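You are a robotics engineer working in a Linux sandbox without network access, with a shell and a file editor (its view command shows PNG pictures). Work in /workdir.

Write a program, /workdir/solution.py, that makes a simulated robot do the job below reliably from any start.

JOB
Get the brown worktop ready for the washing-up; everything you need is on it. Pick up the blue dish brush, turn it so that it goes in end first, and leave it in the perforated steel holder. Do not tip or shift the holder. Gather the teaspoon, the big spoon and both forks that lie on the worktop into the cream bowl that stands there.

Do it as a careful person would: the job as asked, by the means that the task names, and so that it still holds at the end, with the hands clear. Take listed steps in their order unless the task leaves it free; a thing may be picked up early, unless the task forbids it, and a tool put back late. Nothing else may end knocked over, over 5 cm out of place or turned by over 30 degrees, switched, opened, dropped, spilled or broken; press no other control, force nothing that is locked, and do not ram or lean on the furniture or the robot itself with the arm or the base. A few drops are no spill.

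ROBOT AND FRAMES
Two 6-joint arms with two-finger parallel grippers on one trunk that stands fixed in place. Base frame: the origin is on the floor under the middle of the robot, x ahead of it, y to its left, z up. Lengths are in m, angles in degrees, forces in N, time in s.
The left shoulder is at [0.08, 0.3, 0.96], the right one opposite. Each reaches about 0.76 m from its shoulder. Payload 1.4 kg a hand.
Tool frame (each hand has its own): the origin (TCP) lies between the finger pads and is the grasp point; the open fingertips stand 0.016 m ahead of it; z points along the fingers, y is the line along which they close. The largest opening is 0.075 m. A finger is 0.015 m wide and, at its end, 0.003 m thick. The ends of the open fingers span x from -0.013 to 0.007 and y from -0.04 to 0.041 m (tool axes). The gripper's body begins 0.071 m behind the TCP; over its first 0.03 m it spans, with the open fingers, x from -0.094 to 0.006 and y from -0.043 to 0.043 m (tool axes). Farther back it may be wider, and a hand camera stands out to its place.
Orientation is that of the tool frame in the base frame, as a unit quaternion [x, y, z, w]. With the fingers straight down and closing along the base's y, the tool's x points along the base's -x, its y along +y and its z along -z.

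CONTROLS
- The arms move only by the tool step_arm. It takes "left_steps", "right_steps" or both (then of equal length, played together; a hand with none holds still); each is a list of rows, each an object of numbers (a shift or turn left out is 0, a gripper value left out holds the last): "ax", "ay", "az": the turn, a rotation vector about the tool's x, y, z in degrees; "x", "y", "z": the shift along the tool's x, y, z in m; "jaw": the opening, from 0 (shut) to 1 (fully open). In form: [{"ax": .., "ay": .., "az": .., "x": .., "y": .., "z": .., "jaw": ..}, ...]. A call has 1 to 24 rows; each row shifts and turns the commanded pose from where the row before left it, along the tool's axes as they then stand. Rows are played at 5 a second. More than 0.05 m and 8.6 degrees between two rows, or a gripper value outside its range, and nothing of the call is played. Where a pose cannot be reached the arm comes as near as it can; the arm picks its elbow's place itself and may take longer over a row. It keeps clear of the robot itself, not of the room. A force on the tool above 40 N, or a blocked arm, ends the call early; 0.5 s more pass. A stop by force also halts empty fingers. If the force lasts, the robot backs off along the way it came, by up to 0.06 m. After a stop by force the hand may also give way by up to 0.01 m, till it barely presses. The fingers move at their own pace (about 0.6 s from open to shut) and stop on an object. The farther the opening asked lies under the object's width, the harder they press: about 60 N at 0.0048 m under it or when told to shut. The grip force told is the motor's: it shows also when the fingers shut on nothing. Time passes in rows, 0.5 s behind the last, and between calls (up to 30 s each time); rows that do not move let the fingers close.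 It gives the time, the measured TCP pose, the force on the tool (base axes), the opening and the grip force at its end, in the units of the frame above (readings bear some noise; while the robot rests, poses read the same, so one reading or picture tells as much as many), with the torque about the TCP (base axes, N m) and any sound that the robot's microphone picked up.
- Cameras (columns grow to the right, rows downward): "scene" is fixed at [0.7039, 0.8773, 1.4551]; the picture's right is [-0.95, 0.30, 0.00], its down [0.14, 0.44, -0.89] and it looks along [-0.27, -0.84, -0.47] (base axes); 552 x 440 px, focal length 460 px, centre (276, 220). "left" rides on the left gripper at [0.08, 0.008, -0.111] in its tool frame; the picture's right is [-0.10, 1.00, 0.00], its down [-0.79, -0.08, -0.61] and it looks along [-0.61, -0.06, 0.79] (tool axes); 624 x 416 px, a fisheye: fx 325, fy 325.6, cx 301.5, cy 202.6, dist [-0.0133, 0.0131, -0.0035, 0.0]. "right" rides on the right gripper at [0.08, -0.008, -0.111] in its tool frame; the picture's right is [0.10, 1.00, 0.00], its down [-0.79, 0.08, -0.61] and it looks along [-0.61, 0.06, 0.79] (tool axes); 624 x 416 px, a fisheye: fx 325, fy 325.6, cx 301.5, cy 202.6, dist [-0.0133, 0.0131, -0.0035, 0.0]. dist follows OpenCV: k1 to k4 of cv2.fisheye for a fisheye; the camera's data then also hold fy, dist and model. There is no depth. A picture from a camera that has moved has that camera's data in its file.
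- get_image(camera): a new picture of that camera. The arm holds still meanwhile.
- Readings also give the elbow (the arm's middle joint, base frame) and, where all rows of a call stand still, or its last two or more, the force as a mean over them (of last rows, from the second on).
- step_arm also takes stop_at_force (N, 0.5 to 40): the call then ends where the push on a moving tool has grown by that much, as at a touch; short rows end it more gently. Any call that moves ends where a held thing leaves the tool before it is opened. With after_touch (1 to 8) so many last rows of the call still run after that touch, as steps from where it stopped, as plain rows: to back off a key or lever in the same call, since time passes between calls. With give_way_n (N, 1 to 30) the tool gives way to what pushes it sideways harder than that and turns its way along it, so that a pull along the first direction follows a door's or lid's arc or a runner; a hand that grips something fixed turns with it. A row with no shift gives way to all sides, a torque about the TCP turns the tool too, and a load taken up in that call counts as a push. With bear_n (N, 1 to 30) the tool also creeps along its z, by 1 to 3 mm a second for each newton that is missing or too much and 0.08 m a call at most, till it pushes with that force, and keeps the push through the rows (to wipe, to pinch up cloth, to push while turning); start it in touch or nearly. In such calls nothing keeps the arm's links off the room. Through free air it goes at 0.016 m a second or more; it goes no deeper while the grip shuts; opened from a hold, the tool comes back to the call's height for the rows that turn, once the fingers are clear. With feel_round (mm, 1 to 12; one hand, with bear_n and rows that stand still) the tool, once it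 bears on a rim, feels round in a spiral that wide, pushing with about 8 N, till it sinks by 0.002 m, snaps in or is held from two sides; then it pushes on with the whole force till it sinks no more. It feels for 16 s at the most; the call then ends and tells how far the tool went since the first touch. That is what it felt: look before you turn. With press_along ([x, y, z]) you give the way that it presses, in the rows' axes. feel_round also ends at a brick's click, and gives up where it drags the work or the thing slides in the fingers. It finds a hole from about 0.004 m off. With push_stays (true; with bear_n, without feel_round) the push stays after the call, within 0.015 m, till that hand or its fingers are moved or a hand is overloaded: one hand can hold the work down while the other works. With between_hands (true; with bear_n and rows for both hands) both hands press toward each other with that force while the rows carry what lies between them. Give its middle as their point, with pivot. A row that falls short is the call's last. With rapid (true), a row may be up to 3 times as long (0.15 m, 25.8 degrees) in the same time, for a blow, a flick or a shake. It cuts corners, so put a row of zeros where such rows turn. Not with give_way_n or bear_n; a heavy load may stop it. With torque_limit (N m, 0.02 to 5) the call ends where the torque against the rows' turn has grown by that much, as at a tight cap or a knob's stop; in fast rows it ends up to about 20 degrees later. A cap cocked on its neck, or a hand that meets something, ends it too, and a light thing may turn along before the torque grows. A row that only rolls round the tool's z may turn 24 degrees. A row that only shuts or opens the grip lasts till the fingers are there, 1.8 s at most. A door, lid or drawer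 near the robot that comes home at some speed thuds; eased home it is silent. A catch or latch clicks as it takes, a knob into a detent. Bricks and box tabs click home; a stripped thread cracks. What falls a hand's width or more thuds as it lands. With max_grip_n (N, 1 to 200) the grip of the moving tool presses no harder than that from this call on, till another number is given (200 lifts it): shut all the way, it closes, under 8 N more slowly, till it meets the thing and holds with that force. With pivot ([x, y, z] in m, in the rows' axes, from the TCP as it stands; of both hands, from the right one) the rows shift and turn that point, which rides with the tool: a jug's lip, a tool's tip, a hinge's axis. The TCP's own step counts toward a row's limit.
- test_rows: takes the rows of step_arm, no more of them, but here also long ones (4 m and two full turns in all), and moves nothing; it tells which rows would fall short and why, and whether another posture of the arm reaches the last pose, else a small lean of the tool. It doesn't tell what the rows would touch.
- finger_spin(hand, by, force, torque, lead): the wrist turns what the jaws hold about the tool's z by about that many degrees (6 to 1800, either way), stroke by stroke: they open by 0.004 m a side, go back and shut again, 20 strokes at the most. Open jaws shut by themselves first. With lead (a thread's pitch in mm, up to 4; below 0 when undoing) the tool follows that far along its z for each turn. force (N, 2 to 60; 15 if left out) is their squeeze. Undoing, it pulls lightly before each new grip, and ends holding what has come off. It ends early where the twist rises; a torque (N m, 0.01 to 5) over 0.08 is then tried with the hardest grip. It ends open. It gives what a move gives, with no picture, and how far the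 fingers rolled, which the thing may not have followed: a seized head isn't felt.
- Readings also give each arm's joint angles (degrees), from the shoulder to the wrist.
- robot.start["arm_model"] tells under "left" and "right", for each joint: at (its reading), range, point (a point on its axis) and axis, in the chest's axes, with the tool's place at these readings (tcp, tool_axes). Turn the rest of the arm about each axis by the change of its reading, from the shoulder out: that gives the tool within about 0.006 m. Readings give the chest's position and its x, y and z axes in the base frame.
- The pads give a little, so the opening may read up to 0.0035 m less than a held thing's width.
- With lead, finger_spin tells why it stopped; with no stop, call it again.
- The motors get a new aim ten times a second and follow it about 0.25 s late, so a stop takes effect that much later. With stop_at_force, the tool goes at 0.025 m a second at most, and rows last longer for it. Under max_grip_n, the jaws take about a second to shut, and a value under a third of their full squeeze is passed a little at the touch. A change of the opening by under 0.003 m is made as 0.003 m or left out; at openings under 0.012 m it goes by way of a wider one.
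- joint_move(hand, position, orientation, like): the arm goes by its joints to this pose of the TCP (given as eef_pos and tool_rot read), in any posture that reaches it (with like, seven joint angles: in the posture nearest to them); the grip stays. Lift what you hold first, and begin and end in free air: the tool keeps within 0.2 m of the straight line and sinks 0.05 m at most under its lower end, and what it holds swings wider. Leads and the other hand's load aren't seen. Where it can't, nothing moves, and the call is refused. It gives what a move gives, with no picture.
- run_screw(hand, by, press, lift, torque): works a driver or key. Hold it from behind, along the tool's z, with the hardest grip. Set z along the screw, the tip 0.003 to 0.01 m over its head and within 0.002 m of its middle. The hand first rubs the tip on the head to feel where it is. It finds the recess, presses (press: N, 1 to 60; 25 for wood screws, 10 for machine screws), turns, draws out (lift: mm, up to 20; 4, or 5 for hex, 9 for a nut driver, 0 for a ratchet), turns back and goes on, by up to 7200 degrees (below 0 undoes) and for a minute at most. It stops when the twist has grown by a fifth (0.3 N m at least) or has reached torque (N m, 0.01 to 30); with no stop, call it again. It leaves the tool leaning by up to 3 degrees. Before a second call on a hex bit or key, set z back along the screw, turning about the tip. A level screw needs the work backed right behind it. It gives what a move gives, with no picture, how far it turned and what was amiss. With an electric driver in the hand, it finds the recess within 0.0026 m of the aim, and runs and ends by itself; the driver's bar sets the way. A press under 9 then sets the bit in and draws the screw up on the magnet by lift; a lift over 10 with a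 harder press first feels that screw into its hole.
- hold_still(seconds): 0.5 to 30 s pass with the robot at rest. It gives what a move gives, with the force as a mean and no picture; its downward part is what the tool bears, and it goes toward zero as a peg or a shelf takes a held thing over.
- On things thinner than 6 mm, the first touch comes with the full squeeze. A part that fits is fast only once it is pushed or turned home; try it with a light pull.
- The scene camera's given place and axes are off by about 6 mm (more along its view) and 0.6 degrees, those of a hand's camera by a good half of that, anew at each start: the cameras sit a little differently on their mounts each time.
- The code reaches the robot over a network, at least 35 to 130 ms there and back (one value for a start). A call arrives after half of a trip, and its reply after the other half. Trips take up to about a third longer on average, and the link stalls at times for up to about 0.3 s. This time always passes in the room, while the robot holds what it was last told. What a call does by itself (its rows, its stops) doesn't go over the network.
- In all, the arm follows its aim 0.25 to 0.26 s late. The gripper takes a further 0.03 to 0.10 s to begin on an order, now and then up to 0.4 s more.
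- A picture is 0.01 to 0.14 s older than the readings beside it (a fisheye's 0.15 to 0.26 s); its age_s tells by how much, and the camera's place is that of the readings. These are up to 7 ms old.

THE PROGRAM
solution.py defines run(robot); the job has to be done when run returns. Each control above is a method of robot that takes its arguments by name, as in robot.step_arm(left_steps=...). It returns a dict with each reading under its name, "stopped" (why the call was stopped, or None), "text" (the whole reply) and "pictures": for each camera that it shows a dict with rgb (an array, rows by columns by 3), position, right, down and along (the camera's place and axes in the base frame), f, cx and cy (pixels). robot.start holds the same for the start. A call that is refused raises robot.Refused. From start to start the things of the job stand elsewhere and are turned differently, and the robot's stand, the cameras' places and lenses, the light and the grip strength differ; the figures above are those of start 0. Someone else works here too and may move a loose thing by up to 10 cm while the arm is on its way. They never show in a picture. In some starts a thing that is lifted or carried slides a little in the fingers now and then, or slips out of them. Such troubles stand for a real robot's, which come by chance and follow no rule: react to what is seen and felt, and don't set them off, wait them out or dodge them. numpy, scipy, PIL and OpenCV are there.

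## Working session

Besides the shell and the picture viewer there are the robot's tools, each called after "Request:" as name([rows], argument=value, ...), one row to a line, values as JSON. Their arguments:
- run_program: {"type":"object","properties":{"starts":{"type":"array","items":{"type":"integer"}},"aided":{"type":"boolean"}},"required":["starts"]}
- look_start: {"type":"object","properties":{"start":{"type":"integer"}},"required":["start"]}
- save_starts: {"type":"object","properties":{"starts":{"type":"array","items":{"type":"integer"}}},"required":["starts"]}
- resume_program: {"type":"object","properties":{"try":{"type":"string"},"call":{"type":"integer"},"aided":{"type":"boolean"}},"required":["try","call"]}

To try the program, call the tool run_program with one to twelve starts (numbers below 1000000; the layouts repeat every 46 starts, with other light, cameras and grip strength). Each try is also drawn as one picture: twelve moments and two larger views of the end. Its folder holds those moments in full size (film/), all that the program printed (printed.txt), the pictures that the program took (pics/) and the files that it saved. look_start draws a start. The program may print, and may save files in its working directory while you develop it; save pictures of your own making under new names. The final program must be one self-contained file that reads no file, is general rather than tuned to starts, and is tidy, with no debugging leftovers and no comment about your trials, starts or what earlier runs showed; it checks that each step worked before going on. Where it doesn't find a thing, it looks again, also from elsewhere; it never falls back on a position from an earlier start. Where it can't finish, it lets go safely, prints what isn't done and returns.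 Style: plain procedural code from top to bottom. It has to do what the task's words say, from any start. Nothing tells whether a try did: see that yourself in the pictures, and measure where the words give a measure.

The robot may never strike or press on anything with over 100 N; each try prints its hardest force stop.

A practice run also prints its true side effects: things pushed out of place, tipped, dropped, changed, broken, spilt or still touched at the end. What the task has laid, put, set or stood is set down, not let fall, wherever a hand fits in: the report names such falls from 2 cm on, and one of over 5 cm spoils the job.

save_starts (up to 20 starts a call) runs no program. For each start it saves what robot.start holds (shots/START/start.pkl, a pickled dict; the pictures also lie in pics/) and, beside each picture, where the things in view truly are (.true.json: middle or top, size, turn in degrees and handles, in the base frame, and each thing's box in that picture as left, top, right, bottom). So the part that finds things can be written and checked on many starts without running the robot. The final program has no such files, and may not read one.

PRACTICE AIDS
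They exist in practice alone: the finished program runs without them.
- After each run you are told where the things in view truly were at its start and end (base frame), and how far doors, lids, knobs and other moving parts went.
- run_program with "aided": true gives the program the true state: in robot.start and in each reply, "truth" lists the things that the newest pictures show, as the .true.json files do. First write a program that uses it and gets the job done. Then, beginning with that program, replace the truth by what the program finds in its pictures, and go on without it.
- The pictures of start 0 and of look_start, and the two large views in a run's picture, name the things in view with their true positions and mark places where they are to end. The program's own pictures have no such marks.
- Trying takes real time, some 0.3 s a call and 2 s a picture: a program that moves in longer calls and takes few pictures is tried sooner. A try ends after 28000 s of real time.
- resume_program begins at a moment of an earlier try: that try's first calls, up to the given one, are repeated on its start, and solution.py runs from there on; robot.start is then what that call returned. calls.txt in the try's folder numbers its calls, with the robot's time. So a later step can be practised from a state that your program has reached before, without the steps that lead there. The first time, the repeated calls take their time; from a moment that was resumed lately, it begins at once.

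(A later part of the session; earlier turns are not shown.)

```bash
cd /workdir && cat src/d_plan.py src/e_move.py
```

```text
# ---------------------------------------------------------------- keeping clear

# The hand as balls (x, y, z, radius) in the tool frame; a finger's y counts from its pad.
FINGER_BALLS = np.array([[4, 1, 13, 3], [-6, 1, 13, 3], [-3, -2, 2, 9], [-6, 0, -12, 13], [-8, 5, -32, 16],
                         [-32, 3, -35, 13], [-12, 8, -58, 20], [-55, 4, -52, 16], [-80, 8, -60, 16]]) / 1000
BODY_BALLS = np.array([[-20, 25, -85, 28], [-20, -25, -85, 28], [-68, 25, -85, 28], [-68, -25, -85, 28],
                       [-44, 0, -120, 35], [-44, 0, -166, 36], [20, 0, -120, 12], [55, 0, -120, 12],
                       [88, 0, -118, 22]]) / 1000
FINGERTIP = 0.016
SEATS_X, SEATS_Z = 0.78, 0.9


def hand_balls(hand, p, R, gap):
    """The fingers, gripper, camera, wrist and forearm as balls. The first four are the fingertips."""
    finger = FINGER_BALLS + [0, gap / 2, 0, 0]
    balls = np.vstack([np.stack([finger, finger * [1, -1, 1, 1]], 1).reshape(-1, 4), BODY_BALLS])
    q = inverse(hand, p, R)
    swing = turn("z", q[..., 0])
    link = swing @ turn("y", q[..., 1] + q[..., 2] + q[..., 3] - np.pi)
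    wrist = p - R @ WRIST_TO_TCP
    joint = wrist + WRIST_LINK * link[..., 2]
    back = (swing @ turn("y", q[..., 1] + q[..., 2] - np.pi / 2))[..., 0]
    arm = np.stack([wrist + 0.07 * link[..., 0], joint, joint - 0.08 * back, joint - 0.16 * back], -2)
    centres = np.concatenate([p[..., None, :] + balls[:, :3] @ np.swapaxes(R, -1, -2), arm], -2)
    return centres, np.r_[balls[:, 3], [0.042] * 4]


def other_hand(hand):
    return "left" if hand == "right" else "right"


def room(job, hand, centres, radii, but=(), into=None):
    """How far each ball is from the things, the seats, the trunk and the other arm. into names the vessel it may enter."""
    back = max([SEATS_X] + [thing.p[0] + HOLDER_RADIUS for thing in job.things.values() if thing.name == "holder"])
    other = tool_pose(job, other_hand(hand))
    distances = [np.maximum(back - centres[..., 0], SEATS_Z - centres[..., 2]),
                 np.maximum(centres[..., 0] - 0.15, np.abs(centres[..., 1]) - 0.2),
                 np.linalg.norm(centres - other[0], axis=-1) - 0.06]
    for centre, radius in zip(*[part[-9:] for part in hand_balls(other_hand(hand), *other, 0)]):
        if np.linalg.norm(centres.mean(-2) - centre, axis=-1).min() < 0.35:
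            distances.append(np.linalg.norm(centres - centre, axis=-1) - radius - 0.02)
    distances += [distance_to(thing, centres, key == into) for key, thing in job.things.items() if key not in but]
    return np.min(distances, 0) - radii


def height(centres, radii):
    """How far each ball is above the worktop."""
    return centres[..., 2] - radii - TABLE_Z


def joint_room(q):
    """By how many degrees each joint stays within its limits."""
    return np.degrees(np.minimum(q - JOINT_LOW, JOINT_HIGH - q))


def lack(value, wanted):
    """The squared share by which the least of the values falls short of what is wanted."""
    return np.maximum(1 - np.min(value, -1) / wanted, 0) ** 2


def carried(p, R, grip):
    """The pose of the held thing for a pose of the tool."""
    return p + apply(R, grip.p), R @ grip.R


def carrying(p, R, grip):
    """The pose of the tool for a pose of the held thing."""
    tool = R @ np.swapaxes(grip.R, -1, -2)
    return p - apply(tool, grip.p), tool


def grip_of(thing, p, R):
    """A thing's pose in the frame of the tool."""
    back = np.swapaxes(R, -1, -2)
    return SimpleNamespace(name=thing.name, p=apply(back, thing.p - p), R=back @ thing.R)


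def plan_path(job, hand, goal, but=()):
    """A short way through joint space to the goal that keeps the hand and what it holds clear."""
    start, grip, error = joints(job, hand), job.grips.get(hand), job.errors[hand]
    t = np.linspace(0, 1, 25)[:, None]
    bends = np.c_[4 * t * (1 - t), 10 * t * (1 - t) * (1 - 2 * t)]

    def paths(rows):
        return start + t * (goal - start) + bends @ rows.reshape(-1, 2, 6)

    def clearance(q):
        p, R = true_pose(hand, q, error)
        parts = [hand_balls(hand, p, R, job.now[hand + "_finger_gap"])]
        parts += [thing_balls(grip.name, *carried(p, R, grip))] if grip else []
        return np.min([np.minimum(room(job, hand, *part, but), height(*part) + 0.005).min(-1) for part in parts], 0), p

    ends = clearance(np.array([start, goal]))[0]
    wanted = np.minimum(np.minimum(ends[0] + 0.15 * t[:, 0], ends[1] + 0.15 * (1 - t[:, 0])), 0.03)
    limits = np.minimum(joint_room(np.array([start, goal])).min(0), 3)

    def score(rows):
        q = paths(rows)
        clear, p = clearance(q)
        length = np.linalg.norm(np.diff(p, axis=1), axis=2).sum(1) + 0.1 * np.linalg.norm(np.diff(q, axis=1), axis=2).sum(1)
        return -length - 30 * np.maximum(wanted - clear, 0).max(1) - 0.1 * np.maximum(limits - joint_room(q), 0).max((1, 2))

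    best = np.zeros(12)
    for spread in 0.06, 0.2, 0.4:
        if (clearance(paths(best))[0] > wanted - 0.004).all():
            break
        best = optimise(score, best, [spread] * 6 + [spread / 3] * 6, 10, 100)[0]
    if (clearance(paths(best))[0] < np.minimum(wanted - 0.006, 0.012)).any():
        raise Setback("there is no clear way for the %s hand" % hand)
    return paths(best)[0]


# ---------------------------------------------------------------- choosing grasps, places and viewpoints

OPENING = {"brush": 0.046, "fork": 0.028, "big spoon": 0.028, "teaspoon": 0.026}
GRASP_ZONE = {"brush": (0.045, 0.07), "fork": (-0.03, 0.009), "big spoon": (-0.03, 0.018), "teaspoon": (-0.02, 0.011)}
VESSEL = {"brush": "holder", "fork": "bowl", "big spoon": "bowl", "teaspoon": "bowl"}
HOVER = 0.07
CAMERA_PLACE = np.array([0.08, 0.0, -0.111])
TABLE_MIDDLE = np.array([0.54, 0.0, TABLE_Z])


def grasp_pose(thing, flip, rows):
    """Tool poses, and how far the fingertips reach past the thing, for rows of: place along the thing,
    forward lean and sideways lean."""
    along, forward_lean, side_lean = rows.T[:3]
    lengthwise = turn("z", heading_of(thing.R)) @ turn("y", -np.arcsin(thing.R[2, 0])) @ turn("z", flip)
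    R = lengthwise @ turn("x", side_lean) @ turn("y", -forward_lean) @ FINGERS_DOWN
    target = thing.p + spine(thing.name, along) @ thing.R.T
    tips = np.array([[x, y * (OPENING[thing.name] / 2 + 0.002), FINGERTIP] for x in (-0.008, 0.007) for y in (-1, 1)])
    lowest = target[:, 2] + (R[:, 2] @ tips.T).min(1)
    back = np.maximum(TABLE_Z + 0.001 - lowest, 0) / np.maximum(-R[:, 2, 2], 0.3)
    return target - back[:, None] * R[..., 2], R, FINGERTIP - back


def grasp_cost(job, hand, key, flip, rows):
    """What speaks against these grasps: the limits they break, and lesser drawbacks. Also gives the grips."""
    thing = job.things[key]
    p, R, bite = grasp_pose(thing, flip, rows)
    low, high = GRASP_ZONE[thing.name]
    broken = lack(np.c_[rows[:, 0] - low, high - rows[:, 0]] + 0.004, 0.004) + lack(bite[:, None] + 0.007, 0.004)
    for back in 0, HOVER / 2, HOVER:
        at = p - back * R[..., 2]
        centres, radii = hand_balls(hand, at, R, OPENING[thing.name])
        broken = broken + lack(joint_room(joints_for(hand, at, R, job.errors[hand])), 4)
        broken = broken + lack(room(job, hand, centres, radii, [key]), 0.008) + lack(height(centres, radii)[:, 18:], 0.015)
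        broken = broken + lack(distance_to(thing, centres[:, 18:]) - radii[18:], 0.008)
    sight = p[:, None] + np.linspace(0.1, 0.9, 5)[:, None] * (at + R @ CAMERA_PLACE - p)[:, None]
    drawbacks = ((rows[:, 1:3] - [0.15, 0]) ** 2 / np.radians([90, 35]) ** 2).sum(1)
    drawbacks += 2 * lack(bite[:, None], 0.012) + 0.1 * ((2 * rows[:, 0] - low - high) / (high - low)) ** 2
    return broken, drawbacks + 0.3 * lack(room(job, hand, sight, 0, [key]), 0.01), grip_of(thing, p, R)


def way_in(job, into, rows):
    """A held thing's poses on its way down to where it is let go. For the holder, rows are: spin, then lean
    and place of the handle's end above the rim, then the same at the bottom; else: heading, dip, roll and place."""
    if into == "holder":
        ends = [np.c_[rows[:, i:i + 4], np.full(len(rows), z)] for i, z in ((1, HOLDER_HEIGHT + 0.03), (5, 0.005))]
        return [upright_brush(job.things[into], rows[:, 0], at[:, :2], at[:, 2:]) for at in np.linspace(*ends, 6)]
    R = turn("z", rows[:, 0]) @ turn("y", rows[:, 1]) @ turn("x", rows[:, 2])
    p = rows[:, 3:6] + (job.things[into].p if into == "bowl" else TABLE_MIDDLE)
    return [(p + rise * UP, R) for rise in (0.06, 0.03, 0)]


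def place_guess(into, heading):
    """Where the search for a way in begins, and how widely it looks."""
    way = np.array([np.cos(heading), np.sin(heading)])
    if into == "holder":
        return [heading, *0.2 * way, 0, 0, *0.3 * way, *-0.02 * way], [0.6, 0.2, 0.2, 0.01, 0.01, 0.2, 0.2, 0.015, 0.015]
    if into == "bowl":
        return [heading, 0.2, 0, *-0.02 * way, 0.06], [0.6, 0.1, 0.15, 0.012, 0.012, 0.008]
    return [heading, 0, 0, 0, 0, 0.03], [0.6, 0.1, 0.2, 0.05, 0.25, 0.01]


def place_cost(job, hand, grip, into, rows, but=()):
    """What speaks against these ways of putting the held thing into the holder, into the bowl or onto the worktop."""
    hand_margin, load_margin = {"holder": (0.012, 0.019), "bowl": (0.005, 0.005), "worktop": (0.015, 0.02)}[into]
    broken = drawbacks = 0
    for p, R in way_in(job, into, rows):
        tool_p, tool_R = carrying(p, R, grip)
        balls, (centres, radii) = hand_balls(hand, tool_p, tool_R, OPENING[grip.name]), thing_balls(grip.name, p, R)
        q = joints_for(hand, tool_p, tool_R, job.errors[hand])
        broken = broken + lack(joint_room(q), 4) + lack(room(job, hand, *balls, but, into), hand_margin)
        drawbacks = drawbacks + (0.6 if into == "holder" else 0.07) * lack(joint_room(q), 15)
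        if into == "holder":
            centres[..., 2] = np.maximum(centres[..., 2], TABLE_Z + 0.04)
        broken = broken + 2 * lack(room(job, hand, centres, radii, but, into), load_margin)
    drawn_back = joints_for(hand, tool_p - 0.04 * tool_R[..., 2], tool_R, job.errors[hand])
    drawbacks += 0.03 * (q[:, 4:] ** 2).sum(1) + np.minimum(lack(joint_room(drawn_back), 4), 1)
    if into == "holder":
        lean = np.hypot(*rows[:, 5:7].T)
        broken = broken + lack(np.c_[HOLDER_RADIUS - np.hypot(*rows[:, 7:9].T), 0.1 * (0.7 - lean)], 0.015)
        drawbacks += 2 * (1 - lean / 0.45) ** 2 + 0.5 * ((rows[:, 1:3] - rows[:, 5:7]) ** 2).sum(1)
        drawbacks += (rows[:, 3:5] ** 2).sum(1) / 0.05 ** 2
        # Let go, the brush should tip away over the fingertips, not onto a finger that would drag it along.
        drawbacks += 3 * (1 - (unit(rows[:, 5:7]) * unit(tool_R[:, :2, 2])).sum(1))
        head = thing_balls("brush", *leaning_brush(job.things[into], np.arctan2(rows[:, 6], rows[:, 5])))[0][:, -1]
        for thing in job.things.values():
            if thing.name not in ("holder", "brush"):
                drawbacks += 1.5 * lack(np.linalg.norm(head - thing.p - [-0.02, 0, 0.2], axis=1)[:, None], 0.16)
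        drawbacks += np.maximum(head[:, 0] - SEATS_X, 0) / 0.06
    elif into == "bowl":
        along, across = apply(turn("z", -rows[:, 0]), rows[:, 3:6]).T[:2]
        drawbacks += (rows[:, 5] - 0.04) / 0.015 + ((along + 0.016) / 0.015) ** 2 + (across / 0.03) ** 2
        drawbacks += ((rows[:, 1] - 0.2) / 0.15) ** 2 + (rows[:, 2] / 0.7) ** 2
    else:
        broken = broken + lack(height(centres, radii), 0.003) + lack(height(*balls) + 0.003, 0.003)
        drawbacks += rows[:, 5] / 0.01 + ((rows[:, 3:5] / [0.04, 0.4]) ** 2).sum(1)
    return broken, drawbacks


def plan_grasp(job, key, place_weight=1, earlier=None):
    """The hand and grasp that best take a thing from the worktop and bring it into its vessel; if an
    earlier plan is given, that one adjusted."""
    name = job.things[key].name

    def costs(hand, flip, rows):
        broken, drawbacks, grip = grasp_cost(job, hand, key, flip, rows)
        more_broken, more_drawbacks = place_cost(job, hand, grip, VESSEL[name], rows[:, 3:], [key])
        return broken, more_broken, drawbacks + place_weight * more_drawbacks

    def refined(hand, flip, middle, spread, rounds):
        rows, score = optimise(lambda rows: -np.dot([6, 6 * place_weight, 1], costs(hand, flip, rows)), middle, spread, rounds)
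        grasp_lack, place_lack, _ = np.ravel(costs(hand, flip, rows[None]))
        return SimpleNamespace(hand=hand, flip=flip, rows=rows, score=score, grasp_lack=grasp_lack, place_lack=place_lack,
                               place_weight=place_weight)

    spread = np.r_[0.01, 0.25, 0.15, place_guess(VESSEL[name], 0)[1]]
    if earlier:
        return refined(earlier.hand, earlier.flip, earlier.rows, 0.15 * spread, 8)
    hands = [hand for hand, y in SHOULDER_Y.items() if abs(job.things[key].p[1] - y) < 0.55]
    plans = []
    for _ in range(4):
        rough = [refined(hand, flip, np.r_[np.mean(GRASP_ZONE[name]), 0.4, 0, place_guess(VESSEL[name], heading)[0]], spread, 5)
                 for hand in hands for flip in (0, np.pi) for heading in np.radians([0, 90, 180, 270])]
        rough = sorted(rough, key=lambda plan: -plan.score)[:4] + plans[:1]
        plans = sorted([refined(plan.hand, plan.flip, plan.rows, 0.4 * spread, 25) for plan in rough], key=lambda plan: -plan.score)
        if plans[0].grasp_lack + place_weight * plans[0].place_lack < 0.05:
            break
    return plans[0]


def plan_place(job, hand, into, earlier=None, stay=False):
    """The best way to put down what the hand holds: near the earlier one if that still works, and if
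    stay is set, beginning near the arm's present posture."""
    grip = job.grips[hand]

    def score(rows):
        top = joints_for(hand, *carrying(*way_in(job, into, rows)[0], grip), job.errors[hand])
        change = np.minimum(((top - joints(job, hand)) ** 2).sum(1), 0.5)
        return -np.dot([6, 1], place_cost(job, hand, grip, into, rows)) - 8 * stay * change

    def refined(middle, spread):
        rows, rating = optimise(score, middle, spread, 20)
        return SimpleNamespace(into=into, rows=rows, score=rating, lack=place_cost(job, hand, grip, into, rows[None])[0][0])

    plans = [] if earlier is None else [refined(earlier, 0.25 * np.array(place_guess(into, 0)[1]))]
    if not plans or plans[0].lack > 0.3:
        plans += [refined(*place_guess(into, heading)) for heading in np.radians(np.arange(0, 360, 45))]
    return max(plans, key=lambda plan: plan.score + 0.5 * (plan is plans[0]))


def plan_view(job, hand, points, but=(), apart=(), elevation=90):
    """Joint angles from which this hand's camera sees the points well: from about this many degrees
    above them, and from another side than the places in apart."""
    camera = job.cameras[hand]
    free = np.uint8(np.pad(outside_gripper(camera, 0), 1))
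    free = np.minimum(cv2.distanceTransform(free, cv2.DIST_L2, 3), 30) / 30
    middle, start = points.mean(0), joints(job, hand)

    def score(q):
        p, R = true_pose(hand, q, job.errors[hand])
        place = p + R @ camera.mount_place
        local = (points - place[:, None]) @ R @ camera.mount_axes
        shown = cv2.remap(free, np.float32(pixels(camera, local)), None, cv2.INTER_LINEAR).mean(1)
        sight, balls = unit(middle - place), hand_balls(hand, p, R, 0)
        line = middle + np.linspace(0.25, 0.9, 8)[:, None] * (place - middle)[:, None]
        cost = 6 * (1 - shown) + (1 - unit(local.mean(1))[:, 2]) + 0.05 * ((q - start) ** 2).sum(1)
        cost += 2 * np.log(np.linalg.norm(middle - place, axis=1) / 0.27) ** 2 + 3 * lack(room(job, hand, line, 0, but), 0.03)
        cost += 10 * (sight[:, 2] + np.sin(np.radians(elevation))) ** 2
        cost += 20 * (lack(joint_room(q), 5) + lack(room(job, hand, *balls), 0.05) + lack(height(*balls), 0.08))
        cost += 20 * lack(np.linalg.norm(balls[0][:, :, None] - points, axis=-1).min(2) - balls[1], 0.08)
        # The arm's errors are known best in postures like those of the first look round.
        cost += 10 * lack(-R[:, 2, 2:], 0.7) + 3 * np.maximum(q[:, 1] - 0.7, 0) ** 2
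        for other in apart:
            cost += 3 * np.maximum(1 - np.linalg.norm((sight - unit(middle - other))[:, :2], axis=1) / 0.4, 0) ** 2
        return -cost

    guesses = [start] + [mirrored(hand, angles) for angles in (SURVEY[0], SURVEY[1], SURVEY[2], SURVEY[6])]
    return max((optimise(score, guess, [0.25, 0.2, 0.3, 0.2, 0.3, 0.4], 12) for guess in guesses), key=lambda found: found[1])[0]


# ---------------------------------------------------------------- moving and looking

# Joint angles of the left arm for the look round and for waiting; the right arm mirrors them.
SURVEY = [[0, 3, 72, 83, 0, 0], [-10, 20, 55, 75, -45, -45], [-25, 30, 40, 70, -30, -100], [0, 20, 60, 75, -5, -90],
          [-25, -10, 105, 75, 10, 20], [0, 20, 65, 60, 20, 105], [-30, 15, 60, 75, 30, 110], [-45, -25, 105, 75, 40, 105]]
WAITING = [20, -12, 88, 80, 0, 0]
# How far a joint's aim has to lead it before friction lets it move.
FRICTION = np.radians([0.25, 0.6, 0.4, 0.35, 0.35, 0.33])


def mirrored(hand, angles):
    return np.radians(angles) * (1 if hand == "left" else np.array([-1, 1, 1, 1, -1, -1]))


def joints(job, hand):
    R = Rotation.from_quat(job.now[hand + "_tool_rot"]).as_matrix()
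    return inverse(hand, np.array(job.now[hand + "_eef_pos"]), R)


def tool_pose(job, hand):
    return true_pose(hand, joints(job, hand), job.errors[hand])


def play(job, hand, rows):
    """Play rows of steps, and check that they went through and that what is held is still there."""
    for first in range(0, len(rows), 24):
        try:
            job.now = job.robot.step_arm(**{hand + "_steps": rows[first:first + 24]})
            trouble = job.now["stopped"] or ("out of reach" if "out of reach" in job.now["text"] else None)
        except job.robot.Refused as refusal:
            trouble = refusal
        if trouble:
            job.aims[hand], job.sags[hand] = joints(job, hand), np.zeros(6)
            check_grips(job)
            raise Setback("a move of the %s hand was cut short (%s)" % (hand, trouble))
    check_grips(job)


def check_grips(job):
    for hand, grip in list(job.grips.items()):
        least, most = (0.008, 0.03) if grip.name == "brush" else (0.0012, 0.016)
        job.last_places[grip.key] = tool_pose(job, hand)[0]
        if not least < job.now[hand + "_finger_gap"] < most:
            del job.grips[hand]
            raise Setback("the %s isn't in the fingers" % grip.key)


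def rows_through(hand, path, step):
    """Rows that lead through the joint angles of path, at most step long each and easing out at the end."""
    p, R = forward(hand, path)
    turned = Rotation.from_matrix(np.swapaxes(R[:-1], 1, 2) @ R[1:]).magnitude()
    effort = np.r_[0, np.cumsum(np.maximum(np.linalg.norm(np.diff(p, axis=0), axis=1) / step, turned / min(8 * step, 0.12)))]
    easing = min(effort[-1] / 2, 0.4)
    marks = np.r_[np.linspace(0, effort[-1] - easing, int(effort[-1] - easing) + 2), effort[-1]]
    p, R = forward(hand, np.transpose([np.interp(marks, effort, angles) for angles in path.T]))
    back = np.swapaxes(R[:-1], 1, 2)
    steps = np.c_[apply(back, np.diff(p, axis=0)), Rotation.from_matrix(back @ R[1:]).as_rotvec(degrees=True)]
    return [dict(zip(("x", "y", "z", "ax", "ay", "az"), row)) for row in steps.tolist()]


def follow(job, hand, path, step):
    """Move through the joint angles of path, with each joint's aim leading it by its sag and its friction."""
    path = np.vstack([joints(job, hand), within_limits(np.array(path))])
    path = np.vstack([np.linspace(a, b, 10, endpoint=False) for a, b in zip(path, path[1:])] + [path[-1]])
    leads = [np.clip(job.aims[hand] - path[0] - job.sags[hand], -FRICTION, FRICTION)]
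    job.sags[hand] = np.clip(job.aims[hand] - path[0] - leads[0], -3 * FRICTION, 3 * FRICTION)
    for change in np.diff(path, axis=0):
        leads.append(np.clip(leads[-1] + 4 * change, -FRICTION, FRICTION))
    aims = np.vstack([job.aims[hand], np.clip(path + leads + job.sags[hand], JOINT_LOW - 0.02, JOINT_HIGH + 0.02)])
    job.aims[hand] = aims[-1]
    play(job, hand, rows_through(hand, aims, step))
    FRIC(job, hand, path, step)  # DBG


def fix_aim(job, hand):
    """Steps count from an aim that the robot doesn't tell, so give it once outright the aim that it is thought to have."""
    p, R = forward(hand, job.aims[hand])
    try:
        job.now = job.robot.joint_move(hand=hand, position=p.tolist(), orientation=Rotation.from_matrix(R).as_quat().tolist(),
                                       like=list(job.now[hand + "_joint angles"]))
    except job.robot.Refused as refusal:
        print("The %s hand keeps its aim: %s" % (hand, refusal))


def short_of(job, hand, goal):
    """How far the tool is from where these joint angles put it."""
    (p, R), (wanted_p, wanted_R) = forward(hand, joints(job, hand)), forward(hand, goal)
    return np.linalg.norm(p - wanted_p) + 0.05 * Rotation.from_matrix(R.T @ wanted_R).magnitude()


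def settle(job, hand, goal):
    """Take out what the soft joints have fallen short by."""
    for _ in range(3):
        if short_of(job, hand, goal) > 0.0025:
            follow(job, hand, [goal], 0.006)
    if short_of(job, hand, goal) > 0.015:
        raise Setback("the %s hand doesn't get where it should" % hand)


def travel(job, hand, goal, but=()):
    follow(job, hand, plan_path(job, hand, goal, but)[1:], 0.02 if hand in job.grips else 0.035)
    if short_of(job, hand, goal) > 0.03:
        settle(job, hand, goal)


def slide(job, hand, p, R, step=0.008):
    """Move the tool in a straight line to a true pose. Gives the joint angles there."""
    start_p, start_R = tool_pose(job, hand)
    t = np.linspace(0, 1, 6)[1:, None]
    turning = rotation(t * Rotation.from_matrix(start_R.T @ R).as_rotvec())
    path = joints_for(hand, start_p + t * (p - start_p), start_R @ turning, job.errors[hand])
    follow(job, hand, path, step)
    return within_limits(path[-1])


def set_gap(job, hand, gap):
    play(job, hand, [{"jaw": float(np.clip(gap / FULL_GAP, 0, 1))}])


def wait_aside(job, hand):
    if np.abs(joints(job, hand) - mirrored(hand, WAITING)).max() > 0.1:
        travel(job, hand, mirrored(hand, WAITING))


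def look(job, hand):
    job.now = job.robot.hold_still(seconds=0.5)
    check_grips(job)
    return make_view(hand, job.robot.get_image(camera=hand)["pictures"][hand], job.now, job.errors)


def look_at(job, hand, points, count, but=(), elevation=90):
    """Views of the points from so many sides, with the fingers shut to keep them out of the picture."""
    views = []
    for _ in range(count):
        travel(job, hand, plan_view(job, hand, points, but, [view.place for view in views], elevation))
        if job.now[hand + "_finger_gap"] > 0.005:
            set_gap(job, hand, 0)
        views.append(look(job, hand))
    return views


def first_look_round(job):
    """Raise both hands well over the things, take pictures from many postures and find the arms' errors."""
    views = list(job.cameras.values())
    for hand in SHOULDER_Y:
        job.aims[hand] = joints(job, hand)
        p, R = tool_pose(job, hand)
        slide(job, hand, p + 0.09 * UP, R, 0.02)
        set_gap(job, hand, 0)
        follow(job, hand, [mirrored(hand, SURVEY[0])], 0.035)
        fix_aim(job, hand)
    for hand in SHOULDER_Y:
        for angles in SURVEY:
            follow(job, hand, [mirrored(hand, angles)], 0.035)
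            views.append(look(job, hand))
        follow(job, hand, [mirrored(hand, SURVEY[0]), mirrored(hand, WAITING)], 0.035)
    job.errors = calibrate(views)
    return views


def look_round(job):
    """New views of the whole worktop, from those postures for which there is room."""
    views = []
    for hand in SHOULDER_Y:
        wait_aside(job, other_hand(hand))
        set_gap(job, hand, 0)
        for goal in (mirrored(hand, angles) for angles in SURVEY):
            if room(job, hand, *hand_balls(hand, *true_pose(hand, goal, job.errors[hand]), 0)).min() > 0.04:
                travel(job, hand, goal)
                views.append(look(job, hand))
    return views
```

```bash
cd /workdir && cat src/f_job.py dev/wrap.py dev/resume.py dev/build.py
```

```text
# ---------------------------------------------------------------- keeping track of the things

TABLE_LOW, TABLE_HIGH = np.array([0.32, -0.58]), np.array([0.8, 0.64])
LARGE = ["bowl", "holder", "brush", "salt shaker"]
CUTLERY = ["teaspoon", "big spoon", "first fork", "second fork"]
CLEAR_FIT, GOOD_FIT, FAIR_FIT, FAINT_FIT = 0.58, 0.45, 0.3, 0.2


def name_of(key):
    return "fork" if key.endswith("fork") else key


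def vessel_of(key):
    return VESSEL[name_of(key)]


def contents(job, vessel):
    return [key for key in job.done if vessel_of(key) == vessel]


def points_of(thing):
    """Points that a camera has to see in order to place the thing."""
    shape = SHAPES[thing.name]
    if shape.stands:
        return np.vstack([ring(thing.p + shape.height * UP, shape.radius), ring(thing.p, shape.radius)])
    return thing_balls(thing.name, thing.p, thing.R)[0]


def nearer_hand(place):
    return "left" if place[1] > 0 else "right"


def look_down_at(job, points, count, but):
    hand = nearer_hand(points.mean(0))
    wait_aside(job, other_hand(hand))
    return look_at(job, hand, points, count, but)


def find_all(job, views):
    """Find the large things, then the set of cutlery that explains the pictures best."""
    def finds(name, count):
        known = list(job.things.values())
        found = find(name, unhidden(views, [] if name == "holder" else known), TABLE_LOW, TABLE_HIGH, known, count)
        return [thing for thing in found if thing.fit > FAIR_FIT]

    for key in LARGE:
        job.things.update(zip([key], finds(key, 3)))
    options = {name: finds(name, 6) + [None] for name in ("teaspoon", "big spoon", "fork")}
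    sets = [{key: thing for key, thing in zip(CUTLERY, choice) if thing} for choice in product(*[options[name_of(key)] for key in CUTLERY])]
    sets.sort(key=lambda pieces: -sum(thing.fit for thing in pieces.values()))
    job.things.update(next(pieces for pieces in sets if not any(overlap(a, b) for a, b in combinations(pieces.values(), 2))))
    for k, t in job.things.items(): report(job, k, t)  # DBG


def refit(job, key, views, thorough):
    """Fit a thing to the views where it was on the worktop, and round that place if it may have been moved."""
    old, others = job.things[key], [thing for other, thing in job.things.items() if other not in [key] + contents(job, key)]
    views = unhidden(views, others, old.p if SHAPES[old.name].stands else None)
    new = fit_on_worktop(old, views)
    if thorough or (new.seen > 0.4 and new.fit < GOOD_FIT):
        rests = [(old.p[2], turn("z", -heading_of(old.R)) @ old.R)]
        found = find(old.name, views, old.p[:2] - 0.12, old.p[:2] + 0.12, others, 2, rests)
        if found and found[0].fit > max(new.fit + 0.1, GOOD_FIT) and (thorough or found[0].seen > 0.4):
            return found[0]
    return new


def track(job, key, views, thorough=False):
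    """Bring a thing's place up to date. Gives by how far it has changed, or None if the views don't show it there."""
    old = job.things[key]
    if caught_high(old) and "holder" in job.things:
        new = fit_brush_in_holder(job.things["holder"], views)
    else:
        new = refit(job, key, views, thorough)
    if thorough or np.linalg.norm(new.p - old.p) > 0.012: report(job, key + "?" * bool(new.fit < (FAIR_FIT if thorough else GOOD_FIT)), new)  # DBG
    if new.fit < (FAIR_FIT if thorough else GOOD_FIT) or caught_high(new) != caught_high(old):
        return None
    job.things[key] = new
    for inside in contents(job, key):
        job.things[inside].p = job.things[inside].p + new.p - old.p
    return np.linalg.norm(new.p - old.p) + 0.1 * np.linalg.norm(new.R[:, 0] - old.R[:, 0])


def track_neighbours(job, key, views):
    """Bring up to date what else stands or lies near the cameras."""
    for other, thing in list(job.things.items()):
        near = [view for view in views if np.linalg.norm(view.place - thing.p) < 0.4]
        if near and other != key and other not in job.done:
            track(job, other, near)


def find_on_worktop(job, name, views, near=None):
    """The best finds of a thing beside those that are known, whichever way up it lies, near a place or anywhere."""
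    low, high = (TABLE_LOW, TABLE_HIGH) if near is None else (near[:2] - 0.22, near[:2] + 0.22)
    others, stands = list(job.things.values()), SHAPES[name].stands
    rests = None if stands else [at_rest(name, roll) for roll in np.radians([0, 180, 100, -100][:4 if name == "brush" else 2])]
    found = find(name, unhidden(views, [] if stands else others), low, high, others, 3, rests)
    for t in found[:1]: report(job, name + " loose", t)  # DBG
    return found


def fit_in_vessel(job, key, views, heading):
    vessel = job.things[vessel_of(key)]
    if key == "brush":
        return fit_brush_in_holder(vessel, views)
    return fit_piece_in_bowl(name_of(key), vessel, unhidden(views, [job.things[other] for other in job.done]), heading)


def locate(job, key, views, near=None, heading=None):
    """Whether the views show a thing whose place isn't known, near a place or anywhere: on the worktop
    or, if it has been carried there, in its vessel. If it rests in that, it counts as done."""
    track_neighbours(job, key, views)
    inside, least = None, FAIR_FIT if near is None else GOOD_FIT
    if key in job.lifted and (near is None or np.linalg.norm((near - job.things[vessel_of(key)].p)[:2]) < 0.15):
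        inside = fit_in_vessel(job, key, views, heading)
        report(job, key + " in", inside)  # DBG
        least = np.clip(inside.fit, least, CLEAR_FIT)
    found = find_on_worktop(job, name_of(key), views, near)
    if found and found[0].fit > least:
        job.things[key] = found[0]
    elif inside and inside.fit > (FAIR_FIT if key == "brush" else FAINT_FIT):
        job.things[key] = inside
        if not caught_high(inside):
            job.done.append(key)
    return key in job.things


def search(job, key):
    """Find a thing whose place isn't known: first round where it last was, then all over the worktop."""
    if key in job.last_places:
        place = np.r_[job.last_places[key][:2], TABLE_Z]
        if locate(job, key, look_down_at(job, ring(place, 0.14), 3, list(job.things)), place):
            return
    if not locate(job, key, look_round(job)):
        raise Setback("the %s is nowhere to be seen" % key)


def lose_sight_of(job, key):
    job.last_places[key] = job.things.pop(key).p
    raise Setback("the %s doesn't show where it was" % key)


def look_into(job, vessel):
    """Views of what is in a vessel and round it."""
    thing = job.things[vessel]
    around = ring(thing.p + 1.5 * SHAPES[vessel].height * UP, 0.12)
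    return look_down_at(job, np.vstack([points_of(thing), around]), 2, [vessel] + contents(job, vessel))


# ---------------------------------------------------------------- picking up and putting down

def hover_over(job, key, plan):
    """Bring the open fingers close over a thing, looking at it on the way. Gives the adjusted plan,
    or None if the thing has been moved."""
    hand = plan.hand
    wait_aside(job, other_hand(hand))
    set_gap(job, hand, OPENING[name_of(key)])
    for back in HOVER, 0.03:
        (p,), (R,), _ = grasp_pose(job.things[key], plan.flip, plan.rows[None])
        travel(job, hand, joints_for(hand, p - back * R[:, 2], R, job.errors[hand]))
        views = [look(job, hand)]
        moved = track(job, key, views, True)
        track_neighbours(job, key, views)
        if moved is None or moved > 0.025:
            return None
        plan = plan_grasp(job, key, plan.place_weight, plan)
        if plan.grasp_lack > 0.7:
            return None
    return plan


def pick_up(job, key):
    """Grasp a thing and lift it clear. Gives the hand, and the way into the vessel that suits the grasp."""
    for _ in range(4):
        views = look_down_at(job, points_of(job.things[key]), 1, [key])
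        if track(job, key, views, True) is None:
            lose_sight_of(job, key)
        track_neighbours(job, key, views)
        plan = plan_grasp(job, key)
        if plan.grasp_lack > 0.3:
            plan = plan_grasp(job, key, 0.02)
        say("   plan", key, plan.hand, round(plan.flip), plan.rows, round(plan.grasp_lack, 2), round(plan.place_lack, 2))  # DBG
        if plan.grasp_lack > 0.7:
            raise Setback("the %s can't be reached where it lies" % key)
        plan = hover_over(job, key, plan)
        if plan:
            break
    else:
        raise Setback("the %s doesn't stay in its place" % key)

    hand = plan.hand
    (p,), (R,), _ = grasp_pose(job.things[key], plan.flip, plan.rows[None])
    settle(job, hand, slide(job, hand, p - 0.015 * R[:, 2], R))
    for _ in range(2):
        if tool_pose(job, hand)[0][2] > p[2] + 0.003:
            slide(job, hand, p - 0.005 * UP, R, 0.005)
    say("   at grasp", (tool_pose(job, hand)[0] - p) * 1000, job.now[hand + "_contact_force"])  # DBG
    set_gap(job, hand, 0)
    say("   gap", job.now[hand + "_finger_gap"], job.now[hand + "_grasp_force"], job.now[hand + "_contact_force"])  # DBG
    thing = job.things.pop(key)
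    grip = job.grips[hand] = grip_of(thing, p, R)
    grip.key, grip.at_first = key, grip_of(thing, p, R)
    check_grips(job)
    job.lifted.append(key)
    slide(job, hand, p + (0.13 * UP if caught_high(thing) else 0.03 * UP - 0.01 * R[:, 2]), R)
    return hand, plan.rows[3:]


def held_thing(job, hand):
    p, R = carried(*tool_pose(job, hand), job.grips[hand])
    return SimpleNamespace(name=job.grips[hand].name, p=p, R=R)


def measure_brush(job, hand, views):
    """Find how the brush sits in the fingers. Gives by how far that has moved its ends, or None if it doesn't show."""
    old, tool, grip = held_thing(job, hand), tool_pose(job, hand), job.grips[hand]
    still, slid, swung = [0.006, 0.005, 0.006, 0.06, 0.06, 0.04], [0.012, 0.007, 0.008, 0.1, 0.2, 0.05], [0.02, 0.007, 0.008, 0.1, 0.5, 0.05]
    fits = [fit_thing("brush", views, *carried(*tool, guess), spread, tool, ANY_BLUE, count=400)
            for guess, spread in ((grip, still), (grip, slid), (grip.at_first, slid), (grip.at_first, swung))]
    new = max(fits, key=lambda thing: thing.fit + 0.06 * (thing is fits[0]))
    report(job, "held before", old); report(job, "held brush", new)  # DBG
    if new.fit < FAINT_FIT:
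        return None
    vars(grip).update(vars(grip_of(new, *tool)))
    return np.linalg.norm(points_of(new) - points_of(old), axis=1).max()


def line_up(job, hand, vessel):
    """Look at the vessel under a held thing: with the hand's own camera if that shows the bowl, else with the other
    hand's, which also sees the brush. Gives whose camera it was, and by how far things differ from what was thought."""
    moved = track(job, vessel, [look(job, hand)], True) if vessel == "bowl" else None
    if moved is not None:
        return hand, moved
    points = np.vstack([points_of(held_thing(job, hand)), points_of(job.things[vessel])])
    views = look_at(job, other_hand(hand), points, 2, [vessel] + job.done, 45)
    moved = track(job, vessel, views, True)
    if moved is None:
        lose_sight_of(job, vessel)
    slid = measure_brush(job, hand, views) if vessel == "holder" else 0
    return other_hand(hand), np.inf if slid is None else moved + slid


def joints_along(job, hand, place):
    """The joint angles on a way in."""
    poses = [carrying(p[0], R[0], job.grips[hand]) for p, R in way_in(job, place.into, place.rows[None])]
    return within_limits(np.array([joints_for(hand, p, R, job.errors[hand]) for p, R in poses]))


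def back_up(job, hand, way):
    """Go back to the top of a way in."""
    nearest = np.linalg.norm(way - joints(job, hand), axis=1).argmin()
    follow(job, hand, way[:max(nearest, 1)][::-1], 0.007)


def lower(job, hand, way):
    """Take the held thing down a way in. Gives whether it got to the end."""
    travel(job, hand, way[0])
    settle(job, hand, way[0])
    try:
        follow(job, hand, way[1:], 0.007)
    except Setback:
        back_up(job, hand, way)
        raise
    say("   lowered", (forward(hand, joints(job, hand))[0] - forward(hand, way[-1])[0]) * 1000, job.now[hand + "_contact_force"])  # DBG
    return short_of(job, hand, way[-1]) < 0.018


def let_go(job, hand):
    """Open the fingers and draw the hand back. Gives the heading at which the thing was left."""
    thing, (p, R) = held_thing(job, hand), tool_pose(job, hand)
    report(job, "let go", thing)  # DBG
    job.last_places[job.grips.pop(hand).key] = thing.p
    set_gap(job, hand, 0.06 if thing.name == "brush" else 0.022)
    slide(job, hand, p - 0.07 * R[:, 2] + 0.01 * UP, R)
    return heading_of(thing.R)


def put_in(job, key, hand, rows):
    """Put the held thing into its vessel, and check that it has come to rest there."""
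    vessel = vessel_of(key)
    place = plan_place(job, hand, vessel, rows)
    for _ in range(5):
        if place.lack > 0.8:
            raise Setback("the %s doesn't go into the %s as it is held" % (key, vessel))
        wait_aside(job, other_hand(hand))
        travel(job, hand, joints_along(job, hand, place)[0])
        watcher, change = line_up(job, hand, vessel)
        place = plan_place(job, hand, vessel, place.rows, True)
        way = joints_along(job, hand, place)
        say("   place", place.rows, round(place.lack, 2), round(change, 3))  # DBG
        if change < 0.035 and place.lack < 0.8 and np.abs(way[0] - joints(job, hand)).max() < 0.35:
            if lower(job, hand, way) and (track(job, vessel, [look(job, watcher)]) or 0) < 0.02:
                break
            back_up(job, hand, way)
    else:
        raise Setback("the %s can't be lined up with the %s" % (key, vessel))
    heading = let_go(job, hand)
    locate(job, key, look_into(job, vessel), job.last_places[key], heading)
    if key not in job.done:
        raise Setback("the %s hasn't come to rest in the %s" % (key, vessel))


def get_clear(job):
    """After a setback: lay what is still held on the worktop, and raise the hands."""
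    for hand in SHOULDER_Y:
        p, R = tool_pose(job, hand)
        if hand not in job.grips and p[2] < TABLE_Z + 0.1:
            set_gap(job, hand, max(job.now[hand + "_finger_gap"], 0.02))
            slide(job, hand, p - 0.04 * R[:, 2] + 0.03 * UP, R)
    for hand, grip in list(job.grips.items()):
        wait_aside(job, other_hand(hand))
        place = plan_place(job, hand, "worktop")
        if place.lack > 1.5:
            raise Setback("there is no place to lay the %s down" % grip.key)
        lower(job, hand, joints_along(job, hand, place))
        let_go(job, hand)


# ---------------------------------------------------------------- the job

def put_away(job, key):
    """Bring one thing into its vessel, beginning anew after a setback."""
    for _ in range(6):
        try:
            get_clear(job)
            for needed in vessel_of(key), key:
                if needed not in job.things:
                    search(job, needed)
            if key not in job.done:
                put_in(job, key, *pick_up(job, key))
            return
        except Setback as setback:
            print("Setback: %s." % setback)


def check_cutlery(job):
    """Look round the bowl once more: a piece that lies beside it no longer counts as done."""
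    views = look_into(job, "bowl")
    track_neighbours(job, None, views)
    strays = [(key, thing) for key in contents(job, "bowl")
              for thing in find_on_worktop(job, name_of(key), views, job.things["bowl"].p) if thing.fit > CLEAR_FIT]
    if strays:
        key, thing = max(strays, key=lambda stray: stray[1].fit)
        print("Setback: the %s lies beside the bowl." % key)
        job.done.remove(key)
        job.things[key] = thing


def run(robot):
    errors = {hand: ERROR_USUAL for hand in SHOULDER_Y}
    cameras = {hand: make_view(hand, robot.start["pictures"][hand], robot.start, errors) for hand in SHOULDER_Y}
    job = SimpleNamespace(robot=robot, now=robot.start, errors=errors, cameras=cameras, sags={hand: np.zeros(6) for hand in SHOULDER_Y},
                          aims={}, things={}, last_places={}, grips={}, lifted=[], done=[])
    DEV.job = job  # DBG
    try:
        find_all(job, first_look_round(job))
        put_away(job, "brush")
        for _ in range(2):
            for key in [key for key in CUTLERY if key not in job.done]:
                put_away(job, key)
            get_clear(job)
            if "bowl" in job.things:
                check_cutlery(job)
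            if set(CUTLERY) <= set(job.done):
                break
        for hand in SHOULDER_Y:
            wait_aside(job, hand)
    except Setback as setback:
        print("Stopped: %s." % setback)
    for key in ["brush"] + CUTLERY:
        print("The %s is %sin the %s." % (key, "" if key in job.done else "NOT ", vessel_of(key)))


# ================= development wrapper
import pickle, traceback, time, builtins
np.set_printoptions(precision=2, suppress=True, linewidth=170)
DEV = SimpleNamespace(reports=[], log=[], truth=[], job=None, n=0, out=None, fric=[], aided=False)
LIMIT = 4
TRUE_NAMES = {'dish brush': 'brush', 'cutlery holder': 'holder', 'spoon': 'big spoon'}
def say(*a):
    builtins.print(*a, file=DEV.out, flush=True)
class Abort(BaseException): pass
def print(*a):
    say('[%d]' % DEV.n, *a)
    if str(a[0]).startswith('Setback'):
        DEV.setbacks = getattr(DEV, 'setbacks', 0) + 1
        if DEV.setbacks > LIMIT: builtins.print(*a); raise Abort()
    if not str(a[0]).startswith('The ') or 'NOT' in str(a[0]): builtins.print('[%d]' % DEV.n, *a)
class Spy:
    def __init__(s, r):
        s.r, s.start = r, r.start; s.Refused = r.Refused; DEV.truth = r.start.get('truth') or []; DEV.aided = bool(DEV.truth)
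        DEV.log.append(('start', {}, s.pack(r.start)))
    def pack(s, r):
        r = dict(r); r['pictures'] = {c: dict(p, rgb=cv2.imencode('.png', p['rgb'])[1]) for c, p in (r.get('pictures') or {}).items()}; return r
    def __getattr__(s, n):
        def call(**k):
            r = getattr(s.r, n)(**k); DEV.n += 1
            if r.get('truth') and n == 'get_image':
                new = [t for t in r['truth'] if 'centre' in t]; names = {t['name'] for t in new}
                DEV.truth = new + [t for t in DEV.truth if t['name'] not in names and 'centre' in t]
            if r.get('stopped'): say('   STOP call', DEV.n, r['stopped'])
            heard = [l for l in (r.get('text') or '').split('\n') if 'sound' in l.lower() or 'heard' in l.lower()]
            if heard: say('   SOUND call', DEV.n, heard)
            DEV.log.append((n, k, s.pack(r))); return r
        return call
def _near(t):
    c = [x for x in DEV.truth if TRUE_NAMES.get(x['name'], x['name']) == t.name and 'centre' in x]
    return min(c, key=lambda x: np.linalg.norm(np.array(x['centre']) - t.p)) if c else None
def report(job, key, t):
    DEV.reports.append((DEV.n, key, SimpleNamespace(**vars(t)), {k: SimpleNamespace(**vars(x)) for k, x in job.things.items()}, list(job.done)))
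    c = _near(t); s = '   [%d] %-14s %.2f/%.2f' % (DEV.n, key, getattr(t, 'fit', 0), getattr(t, 'seen', 0))
    if SHAPES[t.name].stands:
        s += ' at %s' % (t.p[:2] * 1e3).round() + ('' if c is None else ' err %s' % ((t.p[:2] - c['centre'][:2]) * 1e3).round())
    else:
        s += ' at %s yaw %.0f tilt %.0f' % ((t.p * 1e3).round(), np.degrees(heading_of(t.R)), np.degrees(np.arccos(np.clip(t.R[2, 2], -1, 1))))
        if c is not None: s += ' err %s true %s/%s' % (((t.p - c['centre']) * 1e3).round(), c.get('yaw'), c.get('tilt'))
    say(s)
def FRIC(job, hand, path, step):
    DEV.fric.append(np.r_[DEV.n, step, np.linalg.norm(forward(hand, path[-1])[0] - forward(hand, path[0])[0]) * 1e3, (forward(hand, joints(job, hand))[0] - forward(hand, path[-1])[0]) * 1e3, np.degrees(joints(job, hand) - path[-1])])
_run = run
def run(robot):
    t = time.time(); DEV.out = open('log.txt', 'w')
    try: _run(Spy(robot))
    except Abort: print('aborted')
    except Exception: print(traceback.format_exc()[-1500:])
    print('calls', DEV.n, 'real %.0f s' % (time.time() - t), 'cpu %.0f' % time.process_time())
    pickle.dump(DEV.log, open('calls.pkl', 'wb'))
    if DEV.job is not None: pickle.dump(dict(reports=DEV.reports, errors=DEV.job.errors, things=DEV.job.things, fric=np.array(DEV.fric)), open('state.pkl', 'wb'))

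def _run(robot):
    st = pickle.load(open('/workdir/runs/%s/state.pkl' % RESUME[0], 'rb')); S0 = pickle.load(open('/workdir/shots/3/start.pkl', 'rb'))
    n, k, t, things, done = [r for r in st['reports'] if r[0] <= RESUME[1]][-1]
    cameras = {hand: make_view(hand, S0['pictures'][hand], S0, st['errors']) for hand in SHOULDER_Y}
    job = SimpleNamespace(robot=robot, now=robot.hold_still(seconds=0.5), errors=st['errors'], cameras=cameras, sags={hand: np.zeros(6) for hand in SHOULDER_Y},
                          aims={}, things=things, last_places={}, grips={}, lifted=['brush'], done=[])
    DEV.job = job
    for hand in SHOULDER_Y:
        job.aims[hand] = joints(job, hand); fix_aim(job, hand)
    job.things.pop('brush', None); job.last_places['brush'] = job.things['holder'].p
    put_away(job, 'brush'); print('done', job.done)
import glob, sys
s=''.join(open(f).read() for f in sorted(glob.glob('/workdir/src/*.py')))
if 'final' in sys.argv: s=''.join(l for l in s.splitlines(True) if '# DBG' not in l)
else: s+=open('/workdir/dev/wrap.py').read()
open('/workdir/solution.py','w').write(s); compile(s,'solution.py','exec'); print(len(s.splitlines()),'lines')
```

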